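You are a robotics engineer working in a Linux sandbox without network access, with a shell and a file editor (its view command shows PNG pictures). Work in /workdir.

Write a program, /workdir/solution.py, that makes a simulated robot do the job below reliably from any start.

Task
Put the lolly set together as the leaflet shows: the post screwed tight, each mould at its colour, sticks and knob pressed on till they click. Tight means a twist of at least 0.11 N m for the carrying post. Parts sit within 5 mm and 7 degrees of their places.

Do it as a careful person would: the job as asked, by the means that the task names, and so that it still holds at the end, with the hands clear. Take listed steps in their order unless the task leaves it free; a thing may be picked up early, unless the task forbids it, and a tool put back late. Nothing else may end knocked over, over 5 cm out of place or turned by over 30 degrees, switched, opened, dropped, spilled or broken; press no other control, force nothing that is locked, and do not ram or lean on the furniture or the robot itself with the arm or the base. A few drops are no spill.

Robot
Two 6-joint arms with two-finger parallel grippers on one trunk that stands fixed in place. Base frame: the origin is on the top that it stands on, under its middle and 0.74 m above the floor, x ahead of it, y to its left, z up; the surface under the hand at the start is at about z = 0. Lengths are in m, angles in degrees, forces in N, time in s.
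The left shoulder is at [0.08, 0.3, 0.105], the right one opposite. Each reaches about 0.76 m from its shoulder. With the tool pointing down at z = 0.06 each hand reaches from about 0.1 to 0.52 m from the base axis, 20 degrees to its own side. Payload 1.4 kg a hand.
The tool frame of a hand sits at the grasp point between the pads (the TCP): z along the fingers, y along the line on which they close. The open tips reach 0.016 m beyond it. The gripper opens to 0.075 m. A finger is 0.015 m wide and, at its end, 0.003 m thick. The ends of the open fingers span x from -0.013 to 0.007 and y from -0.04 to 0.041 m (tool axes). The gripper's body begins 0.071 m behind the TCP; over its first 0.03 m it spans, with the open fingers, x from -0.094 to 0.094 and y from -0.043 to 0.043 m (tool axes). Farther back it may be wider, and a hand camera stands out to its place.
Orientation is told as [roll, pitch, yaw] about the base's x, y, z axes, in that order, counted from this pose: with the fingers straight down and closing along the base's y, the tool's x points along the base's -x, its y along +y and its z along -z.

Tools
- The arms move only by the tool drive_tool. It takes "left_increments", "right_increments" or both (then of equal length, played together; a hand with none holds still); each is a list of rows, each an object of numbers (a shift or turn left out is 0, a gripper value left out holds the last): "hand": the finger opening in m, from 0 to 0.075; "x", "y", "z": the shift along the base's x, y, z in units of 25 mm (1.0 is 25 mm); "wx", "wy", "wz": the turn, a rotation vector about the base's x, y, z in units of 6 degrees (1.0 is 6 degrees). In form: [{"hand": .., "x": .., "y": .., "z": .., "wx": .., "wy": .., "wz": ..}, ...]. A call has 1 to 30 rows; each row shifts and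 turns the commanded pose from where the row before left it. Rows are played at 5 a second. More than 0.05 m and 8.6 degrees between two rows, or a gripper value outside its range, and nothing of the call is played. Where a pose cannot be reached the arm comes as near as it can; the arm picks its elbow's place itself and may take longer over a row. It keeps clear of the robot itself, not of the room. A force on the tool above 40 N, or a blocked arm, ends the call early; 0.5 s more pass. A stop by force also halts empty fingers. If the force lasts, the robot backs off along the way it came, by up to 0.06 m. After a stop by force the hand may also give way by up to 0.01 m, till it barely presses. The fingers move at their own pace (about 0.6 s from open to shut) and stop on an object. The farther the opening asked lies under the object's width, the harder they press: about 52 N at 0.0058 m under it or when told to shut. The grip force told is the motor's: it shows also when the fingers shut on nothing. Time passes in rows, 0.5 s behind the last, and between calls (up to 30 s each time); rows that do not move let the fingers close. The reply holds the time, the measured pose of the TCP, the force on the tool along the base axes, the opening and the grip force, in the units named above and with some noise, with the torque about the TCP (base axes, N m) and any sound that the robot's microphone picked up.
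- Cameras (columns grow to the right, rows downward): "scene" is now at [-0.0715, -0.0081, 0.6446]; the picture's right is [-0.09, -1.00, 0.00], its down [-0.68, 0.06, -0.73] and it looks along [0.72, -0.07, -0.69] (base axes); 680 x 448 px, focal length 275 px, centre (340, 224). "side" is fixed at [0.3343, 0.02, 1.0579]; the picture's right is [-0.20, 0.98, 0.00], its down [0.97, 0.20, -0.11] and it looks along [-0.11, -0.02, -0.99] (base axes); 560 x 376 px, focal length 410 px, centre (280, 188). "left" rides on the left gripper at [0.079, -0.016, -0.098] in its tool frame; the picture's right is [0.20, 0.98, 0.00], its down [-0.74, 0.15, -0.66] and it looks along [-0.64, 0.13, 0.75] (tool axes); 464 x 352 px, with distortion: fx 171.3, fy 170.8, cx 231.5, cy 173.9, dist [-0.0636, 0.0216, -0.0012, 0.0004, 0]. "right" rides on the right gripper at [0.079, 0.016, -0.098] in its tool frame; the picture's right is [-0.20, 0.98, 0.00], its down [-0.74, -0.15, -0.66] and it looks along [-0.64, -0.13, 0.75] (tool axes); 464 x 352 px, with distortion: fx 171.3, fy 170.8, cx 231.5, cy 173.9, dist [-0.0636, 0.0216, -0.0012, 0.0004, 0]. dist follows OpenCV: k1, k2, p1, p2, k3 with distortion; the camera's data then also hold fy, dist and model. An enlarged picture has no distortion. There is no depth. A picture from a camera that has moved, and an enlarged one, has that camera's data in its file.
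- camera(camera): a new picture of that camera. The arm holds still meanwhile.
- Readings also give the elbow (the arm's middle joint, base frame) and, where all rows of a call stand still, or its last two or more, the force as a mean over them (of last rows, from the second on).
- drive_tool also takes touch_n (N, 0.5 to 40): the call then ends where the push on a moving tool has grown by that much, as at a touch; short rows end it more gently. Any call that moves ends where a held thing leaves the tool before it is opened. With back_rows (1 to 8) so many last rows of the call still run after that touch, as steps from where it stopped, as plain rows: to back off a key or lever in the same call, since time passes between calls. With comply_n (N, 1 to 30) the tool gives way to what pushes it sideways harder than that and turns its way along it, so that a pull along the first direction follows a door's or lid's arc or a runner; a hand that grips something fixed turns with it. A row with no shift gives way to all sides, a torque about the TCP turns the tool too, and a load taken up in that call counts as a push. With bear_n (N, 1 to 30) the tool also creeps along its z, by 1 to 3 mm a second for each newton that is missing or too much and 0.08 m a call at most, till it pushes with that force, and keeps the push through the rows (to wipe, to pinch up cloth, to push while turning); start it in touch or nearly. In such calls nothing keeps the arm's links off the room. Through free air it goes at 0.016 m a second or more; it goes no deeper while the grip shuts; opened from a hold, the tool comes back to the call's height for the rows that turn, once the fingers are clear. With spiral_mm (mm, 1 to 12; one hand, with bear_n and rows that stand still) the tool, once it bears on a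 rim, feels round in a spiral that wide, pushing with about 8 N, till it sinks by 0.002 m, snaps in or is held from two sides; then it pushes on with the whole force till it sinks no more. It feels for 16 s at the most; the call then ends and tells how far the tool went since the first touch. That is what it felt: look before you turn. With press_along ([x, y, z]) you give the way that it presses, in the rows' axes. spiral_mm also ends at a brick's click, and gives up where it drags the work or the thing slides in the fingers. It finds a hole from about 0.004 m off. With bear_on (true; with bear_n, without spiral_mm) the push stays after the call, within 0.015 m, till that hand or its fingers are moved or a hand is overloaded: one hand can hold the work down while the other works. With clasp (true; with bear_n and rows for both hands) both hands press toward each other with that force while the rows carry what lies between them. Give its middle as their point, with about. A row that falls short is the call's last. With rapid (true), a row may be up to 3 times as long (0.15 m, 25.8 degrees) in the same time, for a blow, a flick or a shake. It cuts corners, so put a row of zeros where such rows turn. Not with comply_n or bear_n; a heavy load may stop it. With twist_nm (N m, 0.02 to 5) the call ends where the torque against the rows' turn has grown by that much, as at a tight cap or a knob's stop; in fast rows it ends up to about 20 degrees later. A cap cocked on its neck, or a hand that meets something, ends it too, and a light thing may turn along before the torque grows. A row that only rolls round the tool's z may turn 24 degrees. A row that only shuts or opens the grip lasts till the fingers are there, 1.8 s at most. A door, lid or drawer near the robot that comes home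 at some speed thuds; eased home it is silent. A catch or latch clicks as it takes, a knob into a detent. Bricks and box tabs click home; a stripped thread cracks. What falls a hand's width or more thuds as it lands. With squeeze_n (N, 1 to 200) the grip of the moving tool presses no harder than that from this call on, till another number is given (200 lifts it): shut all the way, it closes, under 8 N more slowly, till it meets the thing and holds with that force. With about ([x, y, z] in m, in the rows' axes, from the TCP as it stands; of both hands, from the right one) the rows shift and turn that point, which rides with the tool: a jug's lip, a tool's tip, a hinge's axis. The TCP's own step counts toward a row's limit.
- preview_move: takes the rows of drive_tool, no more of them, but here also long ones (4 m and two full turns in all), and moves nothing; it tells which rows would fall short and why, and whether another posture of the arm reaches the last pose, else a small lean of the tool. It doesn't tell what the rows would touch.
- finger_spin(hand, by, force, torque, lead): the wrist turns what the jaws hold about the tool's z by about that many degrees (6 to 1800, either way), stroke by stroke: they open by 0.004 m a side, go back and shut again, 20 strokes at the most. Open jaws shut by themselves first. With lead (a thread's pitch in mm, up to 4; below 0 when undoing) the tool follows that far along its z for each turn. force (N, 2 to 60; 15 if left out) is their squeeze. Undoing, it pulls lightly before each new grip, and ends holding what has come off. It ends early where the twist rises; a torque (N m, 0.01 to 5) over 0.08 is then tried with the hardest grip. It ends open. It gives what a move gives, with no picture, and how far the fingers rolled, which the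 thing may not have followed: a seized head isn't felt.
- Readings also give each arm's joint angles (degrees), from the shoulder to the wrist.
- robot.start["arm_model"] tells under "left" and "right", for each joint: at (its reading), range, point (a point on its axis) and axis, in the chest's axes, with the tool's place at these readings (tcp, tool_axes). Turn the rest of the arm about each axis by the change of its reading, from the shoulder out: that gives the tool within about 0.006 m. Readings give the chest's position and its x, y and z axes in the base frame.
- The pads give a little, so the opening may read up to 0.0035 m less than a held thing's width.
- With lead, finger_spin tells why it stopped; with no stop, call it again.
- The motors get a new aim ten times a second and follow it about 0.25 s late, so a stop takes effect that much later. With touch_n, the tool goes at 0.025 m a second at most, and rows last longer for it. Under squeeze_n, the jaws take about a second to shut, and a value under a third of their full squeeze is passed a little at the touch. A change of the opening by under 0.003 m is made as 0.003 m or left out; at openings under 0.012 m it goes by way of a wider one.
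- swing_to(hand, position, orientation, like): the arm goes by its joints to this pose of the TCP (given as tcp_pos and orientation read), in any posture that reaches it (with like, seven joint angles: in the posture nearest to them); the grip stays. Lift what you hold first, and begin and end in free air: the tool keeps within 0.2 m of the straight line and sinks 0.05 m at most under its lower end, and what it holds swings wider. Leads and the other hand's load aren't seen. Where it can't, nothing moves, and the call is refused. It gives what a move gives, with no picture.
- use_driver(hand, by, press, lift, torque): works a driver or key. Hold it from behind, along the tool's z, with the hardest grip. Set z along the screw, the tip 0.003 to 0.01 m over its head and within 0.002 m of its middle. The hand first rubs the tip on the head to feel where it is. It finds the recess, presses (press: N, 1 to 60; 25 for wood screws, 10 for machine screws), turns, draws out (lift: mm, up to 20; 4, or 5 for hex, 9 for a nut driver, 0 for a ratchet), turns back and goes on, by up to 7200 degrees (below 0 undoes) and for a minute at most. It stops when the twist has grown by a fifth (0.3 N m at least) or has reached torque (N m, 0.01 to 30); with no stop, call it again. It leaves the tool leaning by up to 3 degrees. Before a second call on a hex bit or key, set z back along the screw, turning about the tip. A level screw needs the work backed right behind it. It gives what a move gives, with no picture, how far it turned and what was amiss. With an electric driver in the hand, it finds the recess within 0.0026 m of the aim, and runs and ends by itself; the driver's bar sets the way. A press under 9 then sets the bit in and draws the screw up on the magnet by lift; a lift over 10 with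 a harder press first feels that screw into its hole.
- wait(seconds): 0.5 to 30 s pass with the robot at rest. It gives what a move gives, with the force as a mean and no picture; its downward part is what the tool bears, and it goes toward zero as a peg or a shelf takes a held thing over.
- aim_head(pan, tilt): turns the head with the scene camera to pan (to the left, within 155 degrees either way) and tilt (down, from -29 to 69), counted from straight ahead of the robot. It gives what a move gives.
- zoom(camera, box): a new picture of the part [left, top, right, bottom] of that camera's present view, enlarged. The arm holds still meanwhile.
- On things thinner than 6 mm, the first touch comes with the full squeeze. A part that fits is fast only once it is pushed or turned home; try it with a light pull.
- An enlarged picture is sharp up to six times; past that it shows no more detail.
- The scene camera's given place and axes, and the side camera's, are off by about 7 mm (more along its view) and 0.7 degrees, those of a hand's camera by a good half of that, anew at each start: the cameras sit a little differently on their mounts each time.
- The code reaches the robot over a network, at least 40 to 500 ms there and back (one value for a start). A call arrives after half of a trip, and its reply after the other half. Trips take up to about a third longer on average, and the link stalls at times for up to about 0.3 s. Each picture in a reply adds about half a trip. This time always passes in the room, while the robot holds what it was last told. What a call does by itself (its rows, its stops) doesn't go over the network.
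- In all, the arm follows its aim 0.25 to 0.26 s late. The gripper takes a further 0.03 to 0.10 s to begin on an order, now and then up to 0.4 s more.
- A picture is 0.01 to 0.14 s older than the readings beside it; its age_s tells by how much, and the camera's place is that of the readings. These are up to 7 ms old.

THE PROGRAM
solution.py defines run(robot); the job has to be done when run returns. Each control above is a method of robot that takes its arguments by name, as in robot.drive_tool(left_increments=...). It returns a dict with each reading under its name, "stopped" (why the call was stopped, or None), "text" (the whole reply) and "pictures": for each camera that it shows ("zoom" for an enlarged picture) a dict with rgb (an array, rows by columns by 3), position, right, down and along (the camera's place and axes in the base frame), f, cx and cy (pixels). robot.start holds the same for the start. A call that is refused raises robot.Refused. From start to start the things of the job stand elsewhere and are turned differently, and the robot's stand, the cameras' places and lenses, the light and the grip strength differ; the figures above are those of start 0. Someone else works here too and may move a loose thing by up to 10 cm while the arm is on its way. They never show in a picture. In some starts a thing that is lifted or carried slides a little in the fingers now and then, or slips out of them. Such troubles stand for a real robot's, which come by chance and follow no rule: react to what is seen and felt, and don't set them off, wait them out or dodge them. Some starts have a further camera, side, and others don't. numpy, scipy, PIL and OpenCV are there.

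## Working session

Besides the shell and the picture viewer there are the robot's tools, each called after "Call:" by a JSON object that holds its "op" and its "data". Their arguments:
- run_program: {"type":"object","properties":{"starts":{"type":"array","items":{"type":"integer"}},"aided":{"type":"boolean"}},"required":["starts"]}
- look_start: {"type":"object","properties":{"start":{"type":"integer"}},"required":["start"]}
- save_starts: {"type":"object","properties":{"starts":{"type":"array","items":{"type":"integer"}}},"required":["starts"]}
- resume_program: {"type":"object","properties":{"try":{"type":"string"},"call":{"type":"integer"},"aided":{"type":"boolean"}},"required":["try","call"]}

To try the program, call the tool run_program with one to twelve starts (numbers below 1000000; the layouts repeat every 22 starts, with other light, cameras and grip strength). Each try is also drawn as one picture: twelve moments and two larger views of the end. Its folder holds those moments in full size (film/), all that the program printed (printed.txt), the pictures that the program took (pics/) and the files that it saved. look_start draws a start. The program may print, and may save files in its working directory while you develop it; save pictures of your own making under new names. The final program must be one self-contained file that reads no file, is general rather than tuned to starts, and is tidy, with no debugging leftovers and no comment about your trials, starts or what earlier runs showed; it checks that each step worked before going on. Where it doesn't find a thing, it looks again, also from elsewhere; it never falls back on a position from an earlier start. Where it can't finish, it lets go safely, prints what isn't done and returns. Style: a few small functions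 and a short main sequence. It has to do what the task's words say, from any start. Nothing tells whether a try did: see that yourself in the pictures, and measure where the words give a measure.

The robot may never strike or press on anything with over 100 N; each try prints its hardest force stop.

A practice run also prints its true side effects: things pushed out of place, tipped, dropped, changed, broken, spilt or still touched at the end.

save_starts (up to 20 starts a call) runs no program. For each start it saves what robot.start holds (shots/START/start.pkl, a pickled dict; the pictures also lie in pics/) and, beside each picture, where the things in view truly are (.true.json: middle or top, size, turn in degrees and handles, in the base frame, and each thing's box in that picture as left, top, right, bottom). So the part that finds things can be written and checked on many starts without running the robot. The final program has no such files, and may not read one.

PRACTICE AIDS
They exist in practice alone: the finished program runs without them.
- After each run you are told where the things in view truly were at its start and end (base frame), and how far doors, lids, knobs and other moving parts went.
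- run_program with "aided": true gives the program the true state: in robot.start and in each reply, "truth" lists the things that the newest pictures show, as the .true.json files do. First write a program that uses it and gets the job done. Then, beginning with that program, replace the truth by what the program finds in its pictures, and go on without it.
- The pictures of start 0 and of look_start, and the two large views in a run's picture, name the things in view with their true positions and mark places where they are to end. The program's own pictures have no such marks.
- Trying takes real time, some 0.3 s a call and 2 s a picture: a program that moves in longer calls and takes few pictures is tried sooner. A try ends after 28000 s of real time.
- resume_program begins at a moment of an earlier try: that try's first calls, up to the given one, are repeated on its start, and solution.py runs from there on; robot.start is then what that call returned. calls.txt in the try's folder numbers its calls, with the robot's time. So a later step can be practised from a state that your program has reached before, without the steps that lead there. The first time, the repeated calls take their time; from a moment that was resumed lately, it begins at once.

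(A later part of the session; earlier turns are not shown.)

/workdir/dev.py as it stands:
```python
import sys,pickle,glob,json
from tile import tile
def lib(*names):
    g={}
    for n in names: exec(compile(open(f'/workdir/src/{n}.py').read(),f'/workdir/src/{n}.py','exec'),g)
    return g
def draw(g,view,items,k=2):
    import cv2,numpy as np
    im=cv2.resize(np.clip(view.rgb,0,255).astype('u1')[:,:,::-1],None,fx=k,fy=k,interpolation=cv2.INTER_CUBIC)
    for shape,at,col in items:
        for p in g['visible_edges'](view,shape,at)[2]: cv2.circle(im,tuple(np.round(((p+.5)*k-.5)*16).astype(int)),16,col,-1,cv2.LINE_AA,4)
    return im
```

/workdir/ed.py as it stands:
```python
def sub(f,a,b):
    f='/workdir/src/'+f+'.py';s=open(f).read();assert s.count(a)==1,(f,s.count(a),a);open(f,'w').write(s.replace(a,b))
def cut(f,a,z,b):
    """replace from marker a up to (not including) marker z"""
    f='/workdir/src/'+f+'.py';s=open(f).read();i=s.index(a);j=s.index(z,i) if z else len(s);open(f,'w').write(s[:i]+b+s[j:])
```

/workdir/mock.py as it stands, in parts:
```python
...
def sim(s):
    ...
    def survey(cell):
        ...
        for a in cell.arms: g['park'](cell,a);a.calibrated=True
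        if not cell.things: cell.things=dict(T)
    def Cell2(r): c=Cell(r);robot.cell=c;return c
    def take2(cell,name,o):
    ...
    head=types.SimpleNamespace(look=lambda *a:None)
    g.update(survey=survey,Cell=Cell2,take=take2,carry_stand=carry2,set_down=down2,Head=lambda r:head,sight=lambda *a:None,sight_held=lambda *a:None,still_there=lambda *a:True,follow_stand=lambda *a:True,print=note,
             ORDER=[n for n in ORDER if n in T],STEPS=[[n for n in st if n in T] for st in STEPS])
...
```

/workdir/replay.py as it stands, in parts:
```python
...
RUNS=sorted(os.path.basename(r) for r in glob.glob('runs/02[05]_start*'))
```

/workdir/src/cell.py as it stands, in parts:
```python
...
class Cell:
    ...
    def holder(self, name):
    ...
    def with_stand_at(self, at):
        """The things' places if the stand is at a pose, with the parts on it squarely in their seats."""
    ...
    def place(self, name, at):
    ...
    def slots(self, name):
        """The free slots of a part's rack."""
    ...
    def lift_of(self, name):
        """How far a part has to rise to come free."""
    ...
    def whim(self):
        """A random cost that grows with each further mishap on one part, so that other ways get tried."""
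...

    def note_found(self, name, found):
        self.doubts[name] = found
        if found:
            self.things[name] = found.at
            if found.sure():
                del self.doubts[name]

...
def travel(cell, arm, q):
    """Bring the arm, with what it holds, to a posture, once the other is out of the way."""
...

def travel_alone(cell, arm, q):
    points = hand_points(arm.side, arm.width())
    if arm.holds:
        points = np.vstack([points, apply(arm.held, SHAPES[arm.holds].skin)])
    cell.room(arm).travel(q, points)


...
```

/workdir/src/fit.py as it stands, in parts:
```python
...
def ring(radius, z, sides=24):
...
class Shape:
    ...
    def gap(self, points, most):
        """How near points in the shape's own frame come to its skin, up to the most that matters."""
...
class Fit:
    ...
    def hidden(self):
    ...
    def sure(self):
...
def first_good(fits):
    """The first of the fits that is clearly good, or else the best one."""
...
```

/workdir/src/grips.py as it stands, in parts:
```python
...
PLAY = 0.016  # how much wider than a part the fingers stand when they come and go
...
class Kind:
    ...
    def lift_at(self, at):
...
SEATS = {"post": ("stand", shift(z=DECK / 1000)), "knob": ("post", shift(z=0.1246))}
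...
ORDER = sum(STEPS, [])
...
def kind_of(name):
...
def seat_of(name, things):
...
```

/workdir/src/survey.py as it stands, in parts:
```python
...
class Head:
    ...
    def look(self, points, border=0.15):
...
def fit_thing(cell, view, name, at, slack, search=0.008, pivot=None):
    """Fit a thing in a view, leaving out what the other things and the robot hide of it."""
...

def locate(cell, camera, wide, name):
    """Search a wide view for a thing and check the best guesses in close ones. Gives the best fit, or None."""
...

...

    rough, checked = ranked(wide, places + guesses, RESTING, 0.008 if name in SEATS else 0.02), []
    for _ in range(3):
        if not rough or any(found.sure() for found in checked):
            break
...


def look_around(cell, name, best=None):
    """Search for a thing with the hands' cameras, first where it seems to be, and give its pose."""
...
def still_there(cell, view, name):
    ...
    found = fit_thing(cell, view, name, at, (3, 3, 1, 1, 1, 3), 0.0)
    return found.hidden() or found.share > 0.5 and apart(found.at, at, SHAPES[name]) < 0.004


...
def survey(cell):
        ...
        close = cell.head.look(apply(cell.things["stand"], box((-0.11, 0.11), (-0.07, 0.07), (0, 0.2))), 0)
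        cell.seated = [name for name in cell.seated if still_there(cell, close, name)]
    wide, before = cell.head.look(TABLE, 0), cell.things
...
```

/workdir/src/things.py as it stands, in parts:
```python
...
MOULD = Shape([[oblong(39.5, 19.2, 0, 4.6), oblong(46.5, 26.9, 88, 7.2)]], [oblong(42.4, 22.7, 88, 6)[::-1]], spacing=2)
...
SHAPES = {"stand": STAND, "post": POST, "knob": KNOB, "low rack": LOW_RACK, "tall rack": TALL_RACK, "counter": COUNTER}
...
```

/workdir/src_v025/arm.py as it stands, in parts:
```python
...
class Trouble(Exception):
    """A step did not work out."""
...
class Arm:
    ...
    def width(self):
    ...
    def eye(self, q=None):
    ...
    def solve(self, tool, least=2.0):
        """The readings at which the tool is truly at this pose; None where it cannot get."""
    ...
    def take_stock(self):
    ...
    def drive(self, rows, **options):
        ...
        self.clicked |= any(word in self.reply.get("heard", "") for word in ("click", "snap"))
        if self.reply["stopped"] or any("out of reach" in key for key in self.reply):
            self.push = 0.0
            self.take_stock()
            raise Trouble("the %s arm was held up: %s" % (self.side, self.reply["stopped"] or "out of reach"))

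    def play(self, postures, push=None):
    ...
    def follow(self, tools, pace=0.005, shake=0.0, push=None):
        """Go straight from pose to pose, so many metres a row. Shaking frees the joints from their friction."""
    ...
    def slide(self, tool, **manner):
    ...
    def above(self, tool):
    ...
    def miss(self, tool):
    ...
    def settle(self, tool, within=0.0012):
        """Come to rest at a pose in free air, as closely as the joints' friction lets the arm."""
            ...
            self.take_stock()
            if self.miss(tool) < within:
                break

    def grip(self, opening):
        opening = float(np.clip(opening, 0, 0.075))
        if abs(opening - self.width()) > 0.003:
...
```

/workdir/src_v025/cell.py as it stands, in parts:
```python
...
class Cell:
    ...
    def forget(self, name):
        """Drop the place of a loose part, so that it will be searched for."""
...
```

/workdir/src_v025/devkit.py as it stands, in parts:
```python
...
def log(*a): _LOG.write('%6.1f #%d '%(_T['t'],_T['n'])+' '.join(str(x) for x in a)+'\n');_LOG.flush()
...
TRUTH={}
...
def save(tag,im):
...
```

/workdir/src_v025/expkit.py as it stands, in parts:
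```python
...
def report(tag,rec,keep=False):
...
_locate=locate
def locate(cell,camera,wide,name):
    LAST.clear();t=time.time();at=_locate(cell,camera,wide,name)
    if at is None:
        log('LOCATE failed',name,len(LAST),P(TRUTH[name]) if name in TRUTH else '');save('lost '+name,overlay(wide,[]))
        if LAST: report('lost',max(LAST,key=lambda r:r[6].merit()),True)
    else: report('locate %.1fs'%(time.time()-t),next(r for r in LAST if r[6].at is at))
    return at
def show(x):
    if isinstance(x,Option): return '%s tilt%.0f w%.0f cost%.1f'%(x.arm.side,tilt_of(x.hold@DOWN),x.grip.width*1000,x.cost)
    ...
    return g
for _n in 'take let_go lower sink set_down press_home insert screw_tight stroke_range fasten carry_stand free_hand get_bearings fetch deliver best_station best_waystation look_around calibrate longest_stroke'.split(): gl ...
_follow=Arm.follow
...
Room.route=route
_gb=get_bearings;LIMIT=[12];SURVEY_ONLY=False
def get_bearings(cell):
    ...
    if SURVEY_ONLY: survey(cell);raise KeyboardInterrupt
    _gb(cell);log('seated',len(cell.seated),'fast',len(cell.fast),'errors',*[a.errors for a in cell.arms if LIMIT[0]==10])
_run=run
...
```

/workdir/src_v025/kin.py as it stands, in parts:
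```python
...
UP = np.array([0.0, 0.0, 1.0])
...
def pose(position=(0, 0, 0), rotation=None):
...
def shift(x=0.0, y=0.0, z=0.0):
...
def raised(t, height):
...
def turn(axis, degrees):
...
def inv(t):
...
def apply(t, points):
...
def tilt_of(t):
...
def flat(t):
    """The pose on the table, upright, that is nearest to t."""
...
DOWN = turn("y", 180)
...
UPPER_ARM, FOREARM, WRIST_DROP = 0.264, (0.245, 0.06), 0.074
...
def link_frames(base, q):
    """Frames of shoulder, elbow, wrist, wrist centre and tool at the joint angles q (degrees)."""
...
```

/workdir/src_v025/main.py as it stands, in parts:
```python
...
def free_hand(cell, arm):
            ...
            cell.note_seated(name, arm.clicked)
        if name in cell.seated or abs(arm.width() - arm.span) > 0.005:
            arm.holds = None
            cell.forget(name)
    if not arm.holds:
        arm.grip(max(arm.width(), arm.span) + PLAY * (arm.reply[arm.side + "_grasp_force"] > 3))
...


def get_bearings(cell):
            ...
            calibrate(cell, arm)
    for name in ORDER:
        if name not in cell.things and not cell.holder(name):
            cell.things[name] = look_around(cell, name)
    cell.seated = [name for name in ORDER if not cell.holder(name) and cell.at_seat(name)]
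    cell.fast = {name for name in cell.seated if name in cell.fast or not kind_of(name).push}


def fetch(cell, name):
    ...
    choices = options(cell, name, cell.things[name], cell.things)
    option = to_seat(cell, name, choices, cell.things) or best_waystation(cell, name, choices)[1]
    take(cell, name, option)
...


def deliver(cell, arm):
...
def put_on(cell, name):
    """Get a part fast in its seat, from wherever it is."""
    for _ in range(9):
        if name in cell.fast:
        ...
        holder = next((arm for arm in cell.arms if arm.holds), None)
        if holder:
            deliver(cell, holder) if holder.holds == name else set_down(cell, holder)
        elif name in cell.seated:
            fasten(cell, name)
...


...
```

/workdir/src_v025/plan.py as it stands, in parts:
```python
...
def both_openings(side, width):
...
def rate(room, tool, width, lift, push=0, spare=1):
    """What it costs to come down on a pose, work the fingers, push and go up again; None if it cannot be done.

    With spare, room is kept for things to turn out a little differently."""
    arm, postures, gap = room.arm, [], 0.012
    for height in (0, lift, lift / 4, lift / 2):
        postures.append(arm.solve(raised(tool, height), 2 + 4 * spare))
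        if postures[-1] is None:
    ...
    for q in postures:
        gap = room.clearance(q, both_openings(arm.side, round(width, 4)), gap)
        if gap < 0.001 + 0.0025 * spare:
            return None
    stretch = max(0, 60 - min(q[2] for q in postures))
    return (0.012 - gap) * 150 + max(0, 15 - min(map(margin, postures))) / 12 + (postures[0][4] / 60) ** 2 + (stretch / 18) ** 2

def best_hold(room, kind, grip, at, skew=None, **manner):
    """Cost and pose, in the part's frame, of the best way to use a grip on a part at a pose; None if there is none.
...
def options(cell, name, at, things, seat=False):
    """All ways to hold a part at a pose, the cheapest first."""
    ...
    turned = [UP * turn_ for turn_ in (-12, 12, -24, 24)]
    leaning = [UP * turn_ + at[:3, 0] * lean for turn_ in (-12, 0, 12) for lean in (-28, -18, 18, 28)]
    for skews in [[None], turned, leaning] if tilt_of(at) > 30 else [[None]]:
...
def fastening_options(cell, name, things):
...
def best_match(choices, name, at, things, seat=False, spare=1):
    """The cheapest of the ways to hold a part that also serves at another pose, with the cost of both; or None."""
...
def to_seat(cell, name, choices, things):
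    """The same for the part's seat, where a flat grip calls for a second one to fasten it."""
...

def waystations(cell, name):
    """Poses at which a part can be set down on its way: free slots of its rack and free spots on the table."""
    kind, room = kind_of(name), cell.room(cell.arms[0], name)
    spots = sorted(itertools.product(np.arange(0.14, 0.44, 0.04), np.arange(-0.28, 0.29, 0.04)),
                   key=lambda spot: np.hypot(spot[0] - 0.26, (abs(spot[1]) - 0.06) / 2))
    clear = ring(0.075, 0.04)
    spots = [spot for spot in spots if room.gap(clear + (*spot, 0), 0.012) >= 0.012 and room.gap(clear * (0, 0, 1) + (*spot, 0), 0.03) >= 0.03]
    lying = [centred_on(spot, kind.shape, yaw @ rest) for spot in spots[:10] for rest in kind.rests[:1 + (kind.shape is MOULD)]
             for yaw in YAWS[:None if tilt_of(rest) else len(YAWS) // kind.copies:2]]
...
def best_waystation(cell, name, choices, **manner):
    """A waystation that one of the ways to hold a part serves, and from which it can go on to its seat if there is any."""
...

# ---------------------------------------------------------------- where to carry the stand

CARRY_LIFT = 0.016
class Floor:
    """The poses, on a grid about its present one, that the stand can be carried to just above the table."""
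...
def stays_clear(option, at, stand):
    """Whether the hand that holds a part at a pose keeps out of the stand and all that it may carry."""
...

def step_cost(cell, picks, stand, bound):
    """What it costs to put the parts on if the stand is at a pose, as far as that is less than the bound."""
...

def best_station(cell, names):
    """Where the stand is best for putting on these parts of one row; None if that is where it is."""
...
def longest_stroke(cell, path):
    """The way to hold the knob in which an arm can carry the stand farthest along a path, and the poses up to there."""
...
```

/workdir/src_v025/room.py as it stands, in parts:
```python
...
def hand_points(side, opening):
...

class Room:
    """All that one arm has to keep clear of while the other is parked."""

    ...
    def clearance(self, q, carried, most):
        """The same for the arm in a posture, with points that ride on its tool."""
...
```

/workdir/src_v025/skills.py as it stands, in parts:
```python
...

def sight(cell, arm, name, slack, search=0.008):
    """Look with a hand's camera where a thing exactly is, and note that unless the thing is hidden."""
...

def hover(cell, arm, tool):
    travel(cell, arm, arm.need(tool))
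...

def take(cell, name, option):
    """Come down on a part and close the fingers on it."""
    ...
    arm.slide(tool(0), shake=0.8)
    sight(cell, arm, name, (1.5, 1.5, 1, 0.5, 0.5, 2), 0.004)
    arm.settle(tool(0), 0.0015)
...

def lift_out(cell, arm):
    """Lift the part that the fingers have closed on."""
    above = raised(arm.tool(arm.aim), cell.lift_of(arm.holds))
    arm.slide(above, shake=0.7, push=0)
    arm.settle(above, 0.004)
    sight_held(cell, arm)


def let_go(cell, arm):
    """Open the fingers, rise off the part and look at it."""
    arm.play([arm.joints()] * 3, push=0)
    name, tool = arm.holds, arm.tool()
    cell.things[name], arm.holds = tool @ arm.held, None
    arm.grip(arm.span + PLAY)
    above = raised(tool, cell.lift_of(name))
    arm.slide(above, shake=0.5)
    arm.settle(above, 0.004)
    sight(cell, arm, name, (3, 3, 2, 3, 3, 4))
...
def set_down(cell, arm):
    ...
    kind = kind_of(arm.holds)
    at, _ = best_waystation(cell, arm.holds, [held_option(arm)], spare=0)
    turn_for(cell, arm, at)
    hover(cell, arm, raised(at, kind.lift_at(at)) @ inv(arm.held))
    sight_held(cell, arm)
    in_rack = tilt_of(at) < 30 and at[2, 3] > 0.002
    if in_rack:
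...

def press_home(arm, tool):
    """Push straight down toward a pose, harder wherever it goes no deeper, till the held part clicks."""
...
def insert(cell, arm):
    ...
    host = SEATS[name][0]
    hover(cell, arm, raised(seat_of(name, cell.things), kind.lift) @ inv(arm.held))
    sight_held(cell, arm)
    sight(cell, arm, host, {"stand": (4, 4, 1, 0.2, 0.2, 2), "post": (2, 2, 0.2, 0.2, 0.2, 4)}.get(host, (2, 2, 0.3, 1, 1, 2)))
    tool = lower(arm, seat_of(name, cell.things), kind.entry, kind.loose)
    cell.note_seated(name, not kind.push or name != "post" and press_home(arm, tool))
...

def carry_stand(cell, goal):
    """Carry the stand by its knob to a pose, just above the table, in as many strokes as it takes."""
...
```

View /tmp/t.jpg

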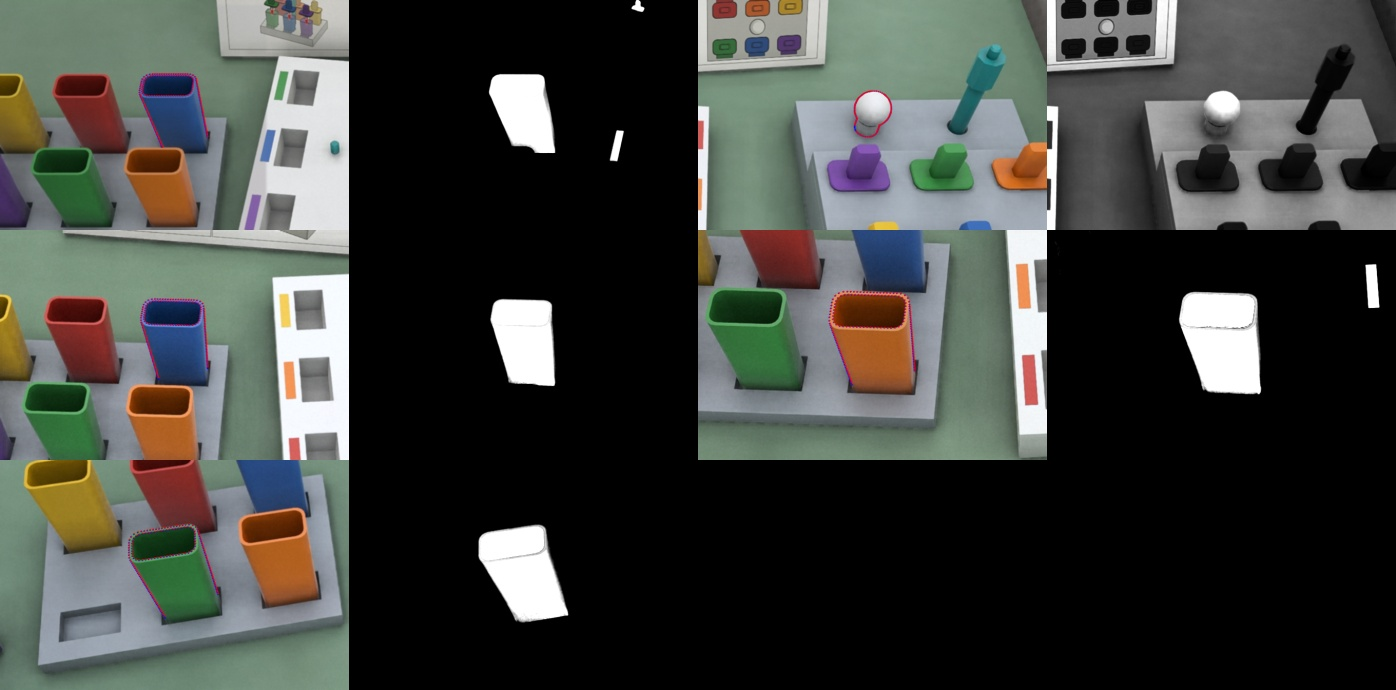

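```bash
cd /workdir && cat > p28.py <<'EOF'
from ed import *
sub('survey','''    for _ in range(3):
        if not rough or''','''    rough.sort(key=lambda found: not (found.bonus and found.share > 0.35))
    for _ in range(3):
        if not rough or''')
sub('survey','found.hidden() or found.share > 0.5 and apart','found.hidden() or found.share > 0.4 and apart')
# ---- arm
sub('arm','''        if self.reply["stopped"] or any("out of reach" in key for key in self.reply):
            self.push = 0.0
            self.take_stock()
            raise Trouble("the %s arm was held up: %s" % (self.side, self.reply["stopped"] or "out of reach"))
''','''        if self.reply["stopped"]:
            self.push = 0.0
            self.take_stock()
            raise Trouble("the %s arm was held up: %s" % (self.side, self.reply["stopped"]))
''')
sub('arm','''            if self.miss(tool) < within:
                break
''','''            if self.miss(tool) < within:
                return
        if self.miss(tool) > 0.012:
            raise Trouble("the %s arm does not get where it should" % self.side)
''')
# ---- room
sub('room','''class Room:
''','''def elbow_room(arm, q, points):
    """How far points on the tool keep from where the robot would stop them short of its own foot and upper arm."""
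    shoulder, _, _, _, tool = link_frames(np.eye(4), q)
    points = apply(tool, points)
    column = np.c_[np.hypot(*points[:, :2].T) - 0.055, points[:, 2] - 0.145]
    plate = np.abs(points) - (0.036, 0.1, 0.006)
    limb = np.abs(apply(inv(shoulder), points) - UP * UPPER_ARM / 2) - UP * UPPER_ARM / 2
    return min(np.linalg.norm(np.maximum(outside, 0), axis=1).min() - least
               for outside, least in ((column, 0.01), (plate, 0.025), (limb, 0.04)))


class Room:
'''.replace('elbow_room(arm, q','elbow_room(q'))
# ---- plan
sub('plan','''    arm, postures, gap = room.arm, [], 0.012
''','''    arm, postures, gap = room.arm, [], 0.012
    hand = both_openings(arm.side, round(width, 4))
''')
sub('plan','''room.clearance(q, both_openings(arm.side, round(width, 4)), gap)''','room.clearance(q, hand, gap)')
cut('plan','    stretch = max(0, 60','def best_hold(','''    cramp = 0.025 - min(elbow_room(q, hand[::3]) for q in postures[:2])
    if cramp > 0.03 - 0.005 * spare:
        return None
    stretch = max(0, 60 - min(q[2] for q in postures))
    return ((0.012 - gap) * 150 + max(0, 15 - min(map(margin, postures))) / 12 + (postures[0][4] / 60) ** 2
            + (stretch / 18) ** 2 + (max(0, cramp) / 0.012) ** 2)


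''')
sub('plan','''    leaning = [UP * turn_ + at[:3, 0] * lean for turn_ in (-12, 0, 12) for lean in (-28, -18, 18, 28)]''',
'''    leaning = [UP * turn_ + at[:3, 0] * lean for turn_ in range(-24, 25, 12) for lean in (-28, -18, 18, 28)]''')
sub('plan','''        if found:
            break
    return sorted''','''        if any(option.cost < 9 for option in found):
            break
    return sorted''')
sub('plan','''def waystations(cell, name):
    """Poses at which a part can be set down on its way: free slots of its rack and free spots on the table."""
    kind, room = kind_of(name), cell.room(cell.arms[0], name)
    spots = sorted(itertools.product(np.arange(0.14, 0.44, 0.04), np.arange(-0.28, 0.29, 0.04)),
                   key=lambda spot: np.hypot(spot[0] - 0.26, (abs(spot[1]) - 0.06) / 2))
    clear = ring(0.075, 0.04)
    spots = [spot for spot in spots if room.gap(clear + (*spot, 0), 0.012) >= 0.012 and room.gap(clear * (0, 0, 1) + (*spot, 0), 0.03) >= 0.03]
''','''def free_spots(cell, name):
    """Spots on the table that have room for a part, the handiest first."""
    room = cell.room(cell.arms[0], name)
    spots = sorted(itertools.product(np.arange(0.14, 0.44, 0.04), np.arange(-0.28, 0.29, 0.04)),
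                   key=lambda spot: np.hypot(spot[0] - 0.26, (abs(spot[1]) - 0.06) / 2))
    patch = np.vstack([ring(radius, 0.012) for radius in (0.02, 0.045, 0.07)])
    return [spot for spot in spots if room.gap(patch + (*spot, 0), 0.013) >= 0.013]


def waystations(cell, name):
    """Poses at which a part can be set down on its way: free slots of its rack and free spots on the table."""
    kind, spots = kind_of(name), free_spots(cell, name)
''')
# ---- skills
cut('skills','def sight(','def hover(','''def glimpse(cell, arm, name, slack, search=0.008):
    """Look with a hand's camera where a thing exactly is, and note that. False if it should show and does not."""
    at, shape = cell.things[name], SHAPES[name]
    view, pivot = arm.look(apply(at, shape.corners), 0.25 if name in SEATS else 0.03), pose(apply(at, shape.centre))
    found = first_good(fit_thing(cell, view, name, pivot @ turn("z", yaw) @ inv(pivot) @ at, slack, search)
                       for yaw in (0, -7, 7, -14, 14) if abs(yaw) <= 3 * slack[5])
    if not found.hidden() and found.share >= 0.45:
        cell.place(name, found.at)
    return found.hidden() or found.share >= 0.45


def sight(cell, arm, name, slack, search=0.008):
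    if not glimpse(cell, arm, name, slack, search):
        cell.doubt(name)
        raise Trouble("the %s is not where it was" % name)


def sight_held(cell, arm):
    """Look how the part lies in the fingers. False if that cannot be made out."""
    name, tool = arm.holds, arm.tool()
    view = arm.look(apply(tool @ arm.held, SHAPES[name].corners), 0.25)
    found = first_good(fit_thing(cell, view, name, tool @ turn("y", lean) @ arm.held, (3, 0.5, 3, 0.7, 4, 0.7), search, tool)
                       for search in (0.004, 0.015) for lean in (0, -10, 10, -22, 22, -40, 40))
    if not found.hidden() and found.share >= 0.45:
        arm.held = inv(tool) @ found.at
    return found.hidden() or found.share >= 0.45


''')
sub('skills','''    sight(cell, arm, name, (1.5, 1.5, 1, 0.5, 0.5, 2), 0.004)''','''    glimpse(cell, arm, name, (1.5, 1.5, 1, 0.5, 0.5, 2), 0.004)''')
cut('skills','def lift_out(','def let_go(','''def lift_out(cell, arm):
    """Lift the part that the fingers have closed on; one that lies is first drawn clear of what stands close by."""
    tool, lift = arm.tool(arm.aim), cell.lift_of(arm.holds)
    if tilt_of(cell.things[arm.holds]) > 30:
        room, load = cell.room(arm), carried(arm)

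        def freedom(step):
            postures = [arm.solve(pose(step) @ raised(tool, height)) for height in (0.01, lift / 2, lift)]
            return -1 if any(q is None for q in postures) else min(room.clearance(q, load, 0.005) for q in postures)

        tool = pose(max(np.vstack([np.zeros(3), ring(0.005, 0, 8), ring(0.01, 0, 8)]), key=freedom)) @ tool
        arm.slide(raised(tool, 0.005), pace=0.003, shake=0.5)
    arm.slide(raised(tool, lift), shake=0.7, push=0)
    arm.settle(raised(tool, lift), 0.004)


''')
sub('cell','''def travel_alone(cell, arm, q):
    points = hand_points(arm.side, arm.width())
    if arm.holds:
        points = np.vstack([points, apply(arm.held, SHAPES[arm.holds].skin)])
    cell.room(arm).travel(q, points)
''','''def carried(arm):
    """Points on the hand and on what it holds, in the tool's frame."""
    points = hand_points(arm.side, arm.width())
    return np.vstack([points, apply(arm.held, SHAPES[arm.holds].skin)]) if arm.holds else points


def travel_alone(cell, arm, q):
    cell.room(arm).travel(q, carried(arm))
''')
sub('cell','''    def note_found(''','''    def doubt(self, name):
        if name in SEATS:
            self.doubts[name] = None

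    def note_found(''')
sub('skills','''    hover(cell, arm, raised(at, kind.lift_at(at)) @ inv(arm.held))
    sight_held(cell, arm)
''','''    hover_with(cell, arm, at)
''')
sub('skills','''    hover(cell, arm, raised(seat_of(name, cell.things), kind.lift) @ inv(arm.held))
    sight_held(cell, arm)
''','''    hover_with(cell, arm, seat_of(name, cell.things))
''')
sub('skills','''def take(cell''','''def hover_with(cell, arm, at):
    """Bring the held part above a pose, and see that it is still in its place in the fingers."""
    hover(cell, arm, raised(at, kind_of(arm.holds).lift_at(at)) @ inv(arm.held))
    if not sight_held(cell, arm):
        raise Trouble("the %s has shifted in the fingers" % arm.holds)


def take(cell''')
sub('skills','kind.entry, kind.loose)','kind.entry, max(kind.loose, kind.entry / 2))')
sub('skills','''def press_home(''','''def lay_aside(cell, arm):
    """Let a part whose place in the fingers is unknown down on the table by feel, to be found anew."""
    room, name = cell.room(arm), arm.holds
    tools = [shift(*spot, 0.022) @ turn("z", np.degrees(np.arctan2(*(spot - arm.base[:2, 3])[::-1]))) @ turn("y", -30) @ DOWN
             for spot in free_spots(cell, name)]
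    tool = next((tool for tool in tools if rate(room, tool, arm.span, 0.1) is not None), None)
    if tool is None:
        raise Trouble("there is no room to lay the %s aside" % name)
    hover(cell, arm, raised(tool, 0.1))
    sink(arm, tool, 0)
    cell.things[name], arm.holds = arm.tool() @ arm.held, None
    cell.doubt(name)
    arm.grip(arm.span + 2 * PLAY)
    arm.slide(raised(tool, 0.1), shake=0.5)


def press_home(''')
cut('skills','def carry_stand(',None,'''def carry_along(cell, arm, handle, poses):
    """Lift the stand, take it through the poses and set it down. False if it does not come down to the table."""
    try:
        arm.slide(raised(poses[0] @ handle, CARRY_LIFT), pace=0.002, shake=0.6, push=-2.5)
        arm.follow([raised(at @ handle, CARRY_LIFT) for at in poses[1:]], pace=0.008, shake=0.5)
    finally:
        cell.place("stand", flat(arm.tool(arm.aim) @ inv(handle)))
        arm.slide(cell.things["stand"] @ handle, pace=0.003, shake=0.5, push=0)
    return arm.above(cell.things["stand"] @ handle) < 0.005


def carry_stand(cell, goal):
    """Carry the stand by its knob to a pose, just above the table, in as many strokes as it takes."""
    for _ in range(6):
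        cell.place("stand", cell.things["stand"])
        path = Floor(cell).path(goal)
        if len(path) < 3:
            return
        option, poses = longest_stroke(cell, path)
        arm = option.arm
        take(cell, "knob", option)
        handle = inv(poses[0]) @ arm.tool(arm.aim)
        if not carry_along(cell, arm, handle, poses):
            carry_along(cell, arm, handle, poses[::-1])
            raise Trouble("something is in the stand's way")
        let_go(cell, arm)
        sight(cell, arm, "stand", (6, 6, 1, 0.2, 0.2, 5), 0.015)
''')
# ---- main
sub('main','''            arm.holds = None
            cell.forget(name)
''','''            arm.holds = None
''')
sub('main','''    for name in ORDER:
        if name not in cell.things and not cell.holder(name):
            cell.things[name] = look_around(cell, name)
''','''    if not any(arm.holds for arm in cell.arms):
        for name, found in list(cell.doubts.items()):
            cell.things[name] = look_around(cell, name, found)
            del cell.doubts[name]
''')
sub('main','''        if holder:
            deliver(cell, holder) if holder.holds == name else set_down(cell, holder)
        elif name in cell.seated:''','''        if holder and not sight_held(cell, holder):
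            lay_aside(cell, holder)
        elif holder:
            deliver(cell, holder) if holder.holds == name else set_down(cell, holder)
        elif cell.doubts:
            get_bearings(cell)
        elif name in cell.seated:''')
sub('main','for _ in range(9):','for _ in range(12):')
sub('main','''            if arm.holds:
                set_down(cell, arm)''','''            if arm.holds:
                lay_aside(cell, arm)''')
EOF
python p28.py; R=($(python -c "from replay import *;print(*RUNS)")); (python sv3.py ${R[@]:0:10} > /tmp/a.txt 2>&1 & python sv3.py ${R[@]:10} > /tmp/b.txt 2>&1; wait); cat /tmp/a.txt /tmp/b.txt | grep -v "BAD \[\] DOUBT {}" | cut -c1-330
```

```text
020_start3 21s 21 off [-22.  -1.  -0.] MISSING [] BAD ['red mould [7 0 0] (376 264 5 y-95 t0)', 'yellow mould [8 0 0] (382 338 5 y-95 t0)', 'green mould [7 1 0] (297 271 5 y-95 t0)', 'purple mould [8 1 0] (302 345 5 y-95 t0)'] DOUBT {}
020_start5 23s 26 off [-6. -2. -0.] MISSING [] BAD ['red stick [ 13 -12  -7] (150 -423 14 y-127 t84)'] DOUBT {'red stick': np.float64(0.61)}
020_start7 21s 21 off [ 5.  4. -0.] MISSING [] BAD ['red mould [-8  1  0] (385 231 5 y101 t0)', 'yellow mould [-8  1  0] (370 304 5 y101 t0)', 'green mould [-7 -1  0] (306 215 5 y101 t0)', 'purple mould [-10  -1   0] (269 373 -0 y129 t0)'] DOUBT {}
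025_start27 24s 26 off [-7. -7. -0.] MISSING ['red stick'] BAD [] DOUBT {'red stick': None}
025_start33 25s 26 off [-0. -1. -0.] MISSING ['red stick'] BAD [] DOUBT {'red stick': None}
025_start35 24s 26 off [-6.  0. -0.] MISSING [] BAD ['red stick [ 15 -12  -9] (149 -430 12 y-117 t81)'] DOUBT {'red stick': np.float64(0.61)}
```

```bash
cd /workdir && cat > p29.py <<'EOF'
from ed import *
sub('main','''        if name in cell.seated or abs(arm.width() - arm.span) > 0.005:
            arm.holds = None
''','''        if name in cell.seated or abs(arm.width() - arm.span) > 0.005:
            arm.holds = None
            cell.doubt(name)
''')
sub('survey','[name for name in cell.seated if still_there(cell, close, name)]','[name for name in cell.seated if name not in cell.doubts and still_there(cell, close, name)]')
sub('main','''            get_bearings(cell)
        elif name in cell.seated:''','''            raise Trouble("the %s has still to be found" % next(iter(cell.doubts)))
        elif name in cell.seated:''')
cut('expkit','def locate(','def show(','''def locate(cell,camera,wide,name):
    LAST.clear();t=time.time();f=_locate(cell,camera,wide,name)
    if f is None: log('LOCATE failed',name,len(LAST),P(TRUTH[name]) if name in TRUTH else '');save('lost '+name,overlay(wide,[]))
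    else: report('locate%s %.1fs'%(''if f.sure() else '?',time.time()-t),next(r for r in LAST if r[6] is f))
    return f
''')
sub('expkit',"look_around calibrate longest_stroke","look_around calibrate longest_stroke lay_aside carry_along lift_out")
sub('expkit','LIMIT=[12]','LIMIT=[9]')
sub('expkit','LIMIT[0]==10','LIMIT[0]==8')
s=open('mock.py').read()
s=s.replace("if not cell.things: cell.things=dict(T)","if not cell.things: cell.things=dict(T)\n        cell.doubts={}").replace("sight=lambda *a:None,sight_held=lambda *a:None","sight=lambda *a:None,glimpse=lambda *a:True,sight_held=lambda *a:True")
open('mock.py','w').write(s)
EOF
python p29.py
(python mock.py 3 5 0 1 2 4 6 > /tmp/a.txt 2>&1 & python mock.py 11 13 7 8 9 10 12 > /tmp/b.txt 2>&1; wait); cat /tmp/a.txt /tmp/b.txt | cut -c1-420
```

```text
Still running in the background as job /tmp/bash_jobs.1000/2e591d913df0 (pid 8913).
```

```bash
cat /tmp/a.txt /tmp/b.txt | cut -c1-420
```

```text
3 cpu 116s sim 2140s calls 764 pp:r45 pp:l25 kk:r45 kk:l30 |(316 5 y42 t0) kk:l40 kk:l30 ym:l35 om:l50 rm:l35 |(306 5 y139 t0) kk:r40 ys:r20 os:r55 rs:r99 via(147 -116 y120 t108) rs:r90 via(187 156 y60 t108) |(206 -55 y5 t0) kk:l40 rs:r75 rs:l20 |(316 5 y-138 t0) kk:r40 kk:l35 pm:l35 bm:l50 gm:l35 |(306 5 y-40 t0) kk:r40 ps:r20 bs:r60 gs:r20 
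   The lolly set is put together.
5 cpu 390s sim 2456s calls 921 pp:r20 pp:r20 kk:r25 ym:l35 om:l40 rm:l30 |(226 -36 y162 t0) kk:r40 kk:l30 ys:r10 os:r45 rs:r90 via(413 -84 y-60 t108) rs:r90 via(413 -84 y-60 t108) rs:r90 via(413 -84 y-60 t108) rs:r90 via(413 -84 y-60 t108) rs:r90 via(413 -84 y-60 t108) rs:r90 via(413 -84 y-60 t108) 
   Looking again, because the red stick does not get home @put_on:88 rs:r90 via(413 -84 y-60 t108) rs:r90 via(413 -84 y-60 t108) rs:r90 via(413 -84 y-60 t108) rs:r90 via(413 -84 y-60 t108) rs:r90 via(413 -84 y-60 t108) rs:r90 via(413 -84 y-60 t108) 
   Looking again, because the red stick does not get home @put_on:88 rs:l90 via(412 -80 y-90 t108) rs:r90 via(412 -80 y-90 t108) rs:r90 via(412 -80 y-90 t108) rs:r90 via(412 -80 y-90 t108) rs:r90 via(412 -80 y-90 t108) rs:r90 via(412 -80 y-90 t108) 
   Looking again, because the red stick does not get home @put_on:88 rs:r90 via(412 -80 y-90 t108) rs:r90 via(412 -80 y-90 t108) rs:r90 via(412 -80 y-90 t108) rs:r90 via(412 -80 y-90 t108) rs:r90 via(412 -80 y-90 t108) rs:r90 via(412 -80 y-90 t108) 
   Looking again, because the red stick does not get home @put_on:88 n.py", line 101, in assemble
    print("Looking again, because", trouble)
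    ~~~~~^^^^^^^^^^^^^^^^^^^^^^^^^^^^^^^^^^^
  File "/workdir/mock.py", line 48, in note
    if sum('Looking' in o for o in out)>3: raise RuntimeError
                                           ^^^^^^^^^^^^^^^^^^
RuntimeError

0 cpu 79s sim 2021s calls 726 pp:r35 pp:l25 kk:r35 |(220 -30 y32 t0) kk:l40 kk:l30 ym:l45 om:l50 rm:l20 |(230 50 y152 t0) kk:r35 kk:l30 ys:r100 via(148 -120 y90 t108) ys:r80 ys:r20 os:r55 rs:r20 |(270 -30 y-148 t0) kk:l40 pm:l35 bm:l50 gm:l35 |(330 -20 y-43 t0) kk:l40 ps:r20 bs:l75 bs:r45 gs:r20 
   The lolly set is put together.
1 cpu 43s sim 1669s calls 607 pp:r35 pp:r25 kk:r30 ym:l35 om:l50 rm:l45 ys:r35 os:r45 rs:r20 |(308 0 y-139 t0) kk:r40 pm:l35 bm:l50 gm:l35 |(308 -0 y-42 t0) kk:l40 ps:r20 bs:l75 bs:r45 gs:r20 
   The lolly set is put together.
2 cpu 30s sim 1698s calls 619 pp:r35 pp:r20 kk:r25 ym:l35 om:l50 rm:l30 |(275 22 y144 t0) kk:r40 kk:l30 ys:r20 os:r55 rs:r15 pm:l5 bm:l45 gm:l20 |(205 62 y-21 t0) kk:l40 kk:l35 ps:r20 bs:r45 gs:r20 
   The lolly set is put together.
4 cpu 51s sim 1873s calls 679 pp:r25 pp:l25 kk:r30 |(232 -47 y28 t0) kk:l40 kk:l35 ym:l35 om:l50 rm:l35 |(262 33 y149 t0) kk:r40 kk:l30 ys:r20 os:r55 rs:r15 |(262 -27 y-151 t0) kk:l40 pm:l30 bm:l50 gm:l35 |(262 33 y-31 t0) kk:r40 kk:l30 ps:r20 bs:r45 gs:r20 
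   The lolly set is put together.
6 cpu 39s sim 1683s calls 614 pp:r25 pp:r25 kk:r30 |(207 -43 y42 t0) kk:r35 ym:l35 om:l50 rm:l20 |(267 27 y148 t0) kk:l40 ys:r20 os:r55 rs:r15 pm:l5 bm:l45 gm:l20 |(237 47 y-25 t0) kk:l40 kk:l35 ps:r20 bs:r45 gs:r20 
   The lolly set is put together.
11 cpu 92s sim 1896s calls 681 pp:r20 pp:r20 kk:r25 ym:l30 om:l45 rm:l20 |(378 -55 y103 t0) kk:r35 ys:l50 os:r45 rs:r87 via(216 -113 y-150 t108) rs:r75 rs:r20 |(248 -35 y-175 t0) kk:r40 pm:l0 bm:l50 gm:l20 |(348 -55 y-62 t0) kk:l40 ps:r20 bs:l75 bs:r45 gs:r25 
   The lolly set is put together.
13 cpu 100s sim 1932s calls 696 pp:r20 pp:r20 kk:r25 |(215 -46 y43 t0) kk:r35 ym:l35 om:l50 rm:l20 |(335 -36 y148 t0) kk:l40 ys:r20 os:r45 rs:r91 via(132 -120 y-90 t108) rs:r70 via(313 -372 y-89 t0) rs:r20 pm:l0 bm:l45 gm:l25 |(335 -36 y-32 t0) kk:l40 kk:r35 ps:r20 bs:l75 bs:r45 gs:r20 
   The lolly set is put together.
7 cpu 54s sim 1801s calls 653 pp:r25 pp:l25 kk:r25 |(231 -51 y28 t0) kk:l40 kk:r30 ym:l45 om:l50 rm:l20 |(261 9 y148 t0) kk:r40 ys:r20 os:r55 rs:r15 |(251 -41 y-153 t0) kk:l40 pm:l35 bm:l50 gm:l30 |(261 9 y-32 t0) kk:r40 ps:r20 bs:r45 gs:r20 
   The lolly set is put together.
8 cpu 39s sim 1709s calls 615 pp:r30 pp:r25 kk:r30 |(248 -38 y29 t0) kk:r40 ym:l35 om:l50 rm:l35 |(258 32 y149 t0) kk:r40 ys:r20 os:r55 rs:r15 pm:l5 bm:l45 gm:l20 |(218 52 y-24 t0) kk:r40 kk:l35 ps:r20 bs:r45 gs:r20 
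   The lolly set is put together.
9 cpu 44s sim 1774s calls 647 pp:r40 pp:l25 kk:r30 ym:l30 om:l40 rm:l30 |(230 39 y151 t0) kk:r40 kk:l30 ys:r20 os:r55 rs:r20 |(220 -51 y-157 t0) kk:r35 pm:l35 bm:l50 gm:l35 |(230 39 y-29 t0) kk:r35 kk:l30 ps:r20 bs:r45 gs:r20 
   The lolly set is put together.
10 cpu 61s sim 1864s calls 674 pp:r35 pp:l25 kk:r40 kk:l30 |(191 -56 y37 t0) kk:l40 kk:l30 ym:l45 om:l50 rm:l20 |(291 14 y143 t0) kk:l40 ys:r20 os:r55 rs:r15 |(301 -6 y-142 t0) kk:l40 pm:l35 bm:l50 gm:l35 |(331 -16 y-45 t0) kk:l40 ps:r20 bs:r65 bs:r45 gs:r20 
   The lolly set is put together.
12 cpu 60s sim 1783s calls 648 pp:r45 pp:r25 kk:r35 ym:l35 om:l45 rm:l40 ys:r80 via(212 -80 y-90 t108) ys:r75 ys:l30 os:r45 rs:r20 |(253 -35 y-152 t0) kk:r40 pm:l35 bm:l50 gm:l30 |(333 -5 y-32 t0) kk:l40 kk:l30 ps:r20 bs:r60 gs:r20 
   The lolly set is put together.
```

```bash
cd /workdir && cat > p30.py <<'EOF'
from ed import *
cut('plan','def free_spots(','# ---------------------------------------------------------------- where to carry','''def free_spots(cell, name, things):
    """Spots on the table that have room for a part, the handiest first."""
    room = Room(cell.arms[0], things, [name])
    spots = sorted(itertools.product(np.arange(0.14, 0.44, 0.04), np.arange(-0.28, 0.29, 0.04)),
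                   key=lambda spot: np.hypot(spot[0] - 0.24, (abs(spot[1]) - 0.06) / 2))
    patch = np.vstack([ring(radius, 0.012) for radius in (0.02, 0.045, 0.07)])
    return [spot for spot in spots if room.gap(patch + (*spot, 0), 0.013) >= 0.013]


def centred_on(spot, shape, at):
    return shift(*(spot - apply(at, shape.centre)[:2])) @ at


def waystations(cell, name, things):
    """Poses at which a part can be set down on its way: free slots of its rack and free spots on the table."""
    kind = kind_of(name)
    lying = [centred_on(spot, kind.shape, yaw @ rest) for spot in free_spots(cell, name, things)[:10]
             for rest in kind.rests[:1 + (kind.shape is MOULD)]
             for yaw in YAWS[:None if tilt_of(rest) else len(YAWS) // kind.copies:2]]
    return lying + cell.slots(name) if kind.shape is MOULD else cell.slots(name) + lying


Detour = collections.namedtuple("Detour", "cost at option")


def detours(cell, name, choices, things, **manner):
    """The waystations that one of the ways to hold a part serves, and from which it can go on to its seat."""
    onward = options(cell, name, seat_of(name, things), things, seat=True)
    for at in waystations(cell, name, things) if onward else []:
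        option = best_match(choices, name, at, things, **manner)
        then = option and best_match(onward, name, at, things)
        if then:
            yield Detour(option.cost + then.cost + cell.whim(), at, option)


def best_detour(cell, name, choices, **manner):
    """The cheapest of the first few of these, or else a new waystation at which there are many ways to hold the part."""
    found = list(itertools.islice(detours(cell, name, choices, cell.things, **manner), 6))
    if not found:
        places = [at for at in waystations(cell, name, cell.things) if np.abs(at - cell.things[name]).max() > 0.03]
        served = [(at, best_match(choices, name, at, cell.things, **manner)) for at in places]
        served = [(at, option) for at, option in served if option]
        found = [Detour(cell.whim() - np.log1p(len(options(cell, name, at, cell.things))), at, option)
                 for at, option in served[::len(served) // 8 + 1]]
    if not found:
        raise Trouble("there is no way to take the %s anywhere" % name)
    return min(found, key=lambda detour: detour.cost)

''')
cut('plan','def step_cost(','def best_station(','''def part_cost(cell, name, choices, things, bound):
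    """What it costs to bring a part to its seat, if need be by a waystation, as far as that is less than the bound."""
    best = to_seat(cell, name, choices, things)
    if best:
        return best.cost
    seconds = fastening_options(cell, name, things) if choices and bound > 9 else []
    cost = min((option.cost + (9 if option.arm is choices[0].arm else 17) for option in seconds), default=50)
    if cost < min(50, bound) and tilt_of(things[name]) > 30 and not next(detours(cell, name, choices, things), None):
        return cost + 25
    return cost


def step_cost(cell, picks, stand, bound):
    """What it costs to put the parts on if the stand is at a pose, as far as that is less than the bound."""
    things, total = cell.with_stand_at(stand), 0.0
    for name, choices in picks.items():
        choices = [option for option in choices if stays_clear(option, things[name], stand)]
        total += part_cost(cell, name, choices, things, bound - total)
        things[name] = seat_of(name, things)
        if total >= bound:
            break
    return total


''')
sub('skills','at, _ = best_waystation(cell, arm.holds, [held_option(arm)], spare=0)','at = best_detour(cell, arm.holds, [held_option(arm)], spare=0).at')
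sub('skills','free_spots(cell, name)]','free_spots(cell, name, cell.things)]')
sub('main','best_waystation(cell, name, choices)[1]','best_detour(cell, name, choices).option')
sub('expkit','best_waystation','best_detour')
EOF
python p30.py; (timeout 560 python mock.py 5 3 0 14 > /tmp/a.txt 2>&1 & timeout 560 python mock.py 11 13 12 > /tmp/b.txt 2>&1; wait); cat /tmp/a.txt /tmp/b.txt | cut -c1-420
```

```text
5 cpu 75s sim 1965s calls 700 pp:r20 pp:r20 kk:r25 ym:l35 om:l40 rm:l30 |(386 -66 y109 t0) kk:r40 kk:r30 ys:l50 os:r45 rs:r82 via(212 -120 y-90 t108) rs:r80 rs:r20 |(226 -36 y-19 t0) kk:l40 kk:l30 pm:l20 bm:r50 gm:l10 ps:r20 bs:r10 via(315 -241 y-90 t0) bs:r45 gs:r20 
   The lolly set is put together.
3 cpu 68s sim 1949s calls 698 pp:r45 pp:l25 kk:r45 kk:l30 |(316 5 y42 t0) kk:l40 kk:l30 ym:l35 om:l50 rm:l35 |(236 45 y154 t0) kk:r40 ys:r20 os:r55 rs:r99 via(144 -127 y30 t108) rs:r85 rs:r20 pm:l35 bm:l45 gm:l30 |(276 25 y-33 t0) kk:r40 kk:l40 ps:r20 bs:r60 gs:r20 
   The lolly set is put together.
0 cpu 75s sim 2021s calls 726 pp:r35 pp:l25 kk:r35 |(220 -30 y32 t0) kk:l40 kk:l30 ym:l45 om:l50 rm:l20 |(230 50 y152 t0) kk:r35 kk:l30 ys:r100 via(148 -120 y90 t108) ys:r80 ys:r20 os:r55 rs:r20 |(270 -30 y-148 t0) kk:l40 pm:l35 bm:l50 gm:l35 |(330 -20 y-43 t0) kk:l40 ps:r20 bs:l75 bs:r45 gs:r20 
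   The lolly set is put together.
14 cpu 62s sim 1893s calls 686 pp:r45 pp:r25 kk:r35 |(335 3 y42 t0) kk:l40 kk:l35 ym:l35 om:l50 rm:l35 |(255 -7 y148 t0) kk:r40 ys:l110 via(176 193 y-30 t108) ys:l70 ys:r20 os:r55 rs:r20 pm:l5 bm:l50 gm:l20 |(305 33 y-25 t0) kk:r40 kk:r35 ps:r25 bs:r60 gs:r20 
   The lolly set is put together.
11 cpu 71s sim 1896s calls 681 pp:r20 pp:r20 kk:r25 ym:l30 om:l45 rm:l20 |(378 -55 y103 t0) kk:r35 ys:l50 os:r45 rs:r87 via(216 -113 y-150 t108) rs:r75 rs:r20 |(248 -35 y-175 t0) kk:r40 pm:l0 bm:l50 gm:l20 |(348 -55 y-62 t0) kk:l40 ps:r20 bs:l75 bs:r45 gs:r25 
   The lolly set is put together.
13 cpu 68s sim 1918s calls 691 pp:r20 pp:r20 kk:r25 |(215 -46 y43 t0) kk:r35 ym:l35 om:l50 rm:l20 |(295 -36 y148 t0) kk:l40 ys:r20 os:r45 rs:r82 via(132 120 y-90 t108) rs:l70 rs:r20 pm:l5 bm:l50 gm:l20 |(335 -36 y-32 t0) kk:l40 kk:r35 ps:r20 bs:l75 bs:r45 gs:r20 
   The lolly set is put together.
12 cpu 68s sim 1783s calls 648 pp:r45 pp:r25 kk:r35 ym:l35 om:l45 rm:l40 ys:r80 via(212 -80 y-90 t108) ys:r75 ys:l30 os:r45 rs:r20 |(253 -35 y-152 t0) kk:r40 pm:l35 bm:l50 gm:l30 |(333 -5 y-32 t0) kk:l40 kk:l30 ps:r20 bs:r60 gs:r20 
   The lolly set is put together.
```

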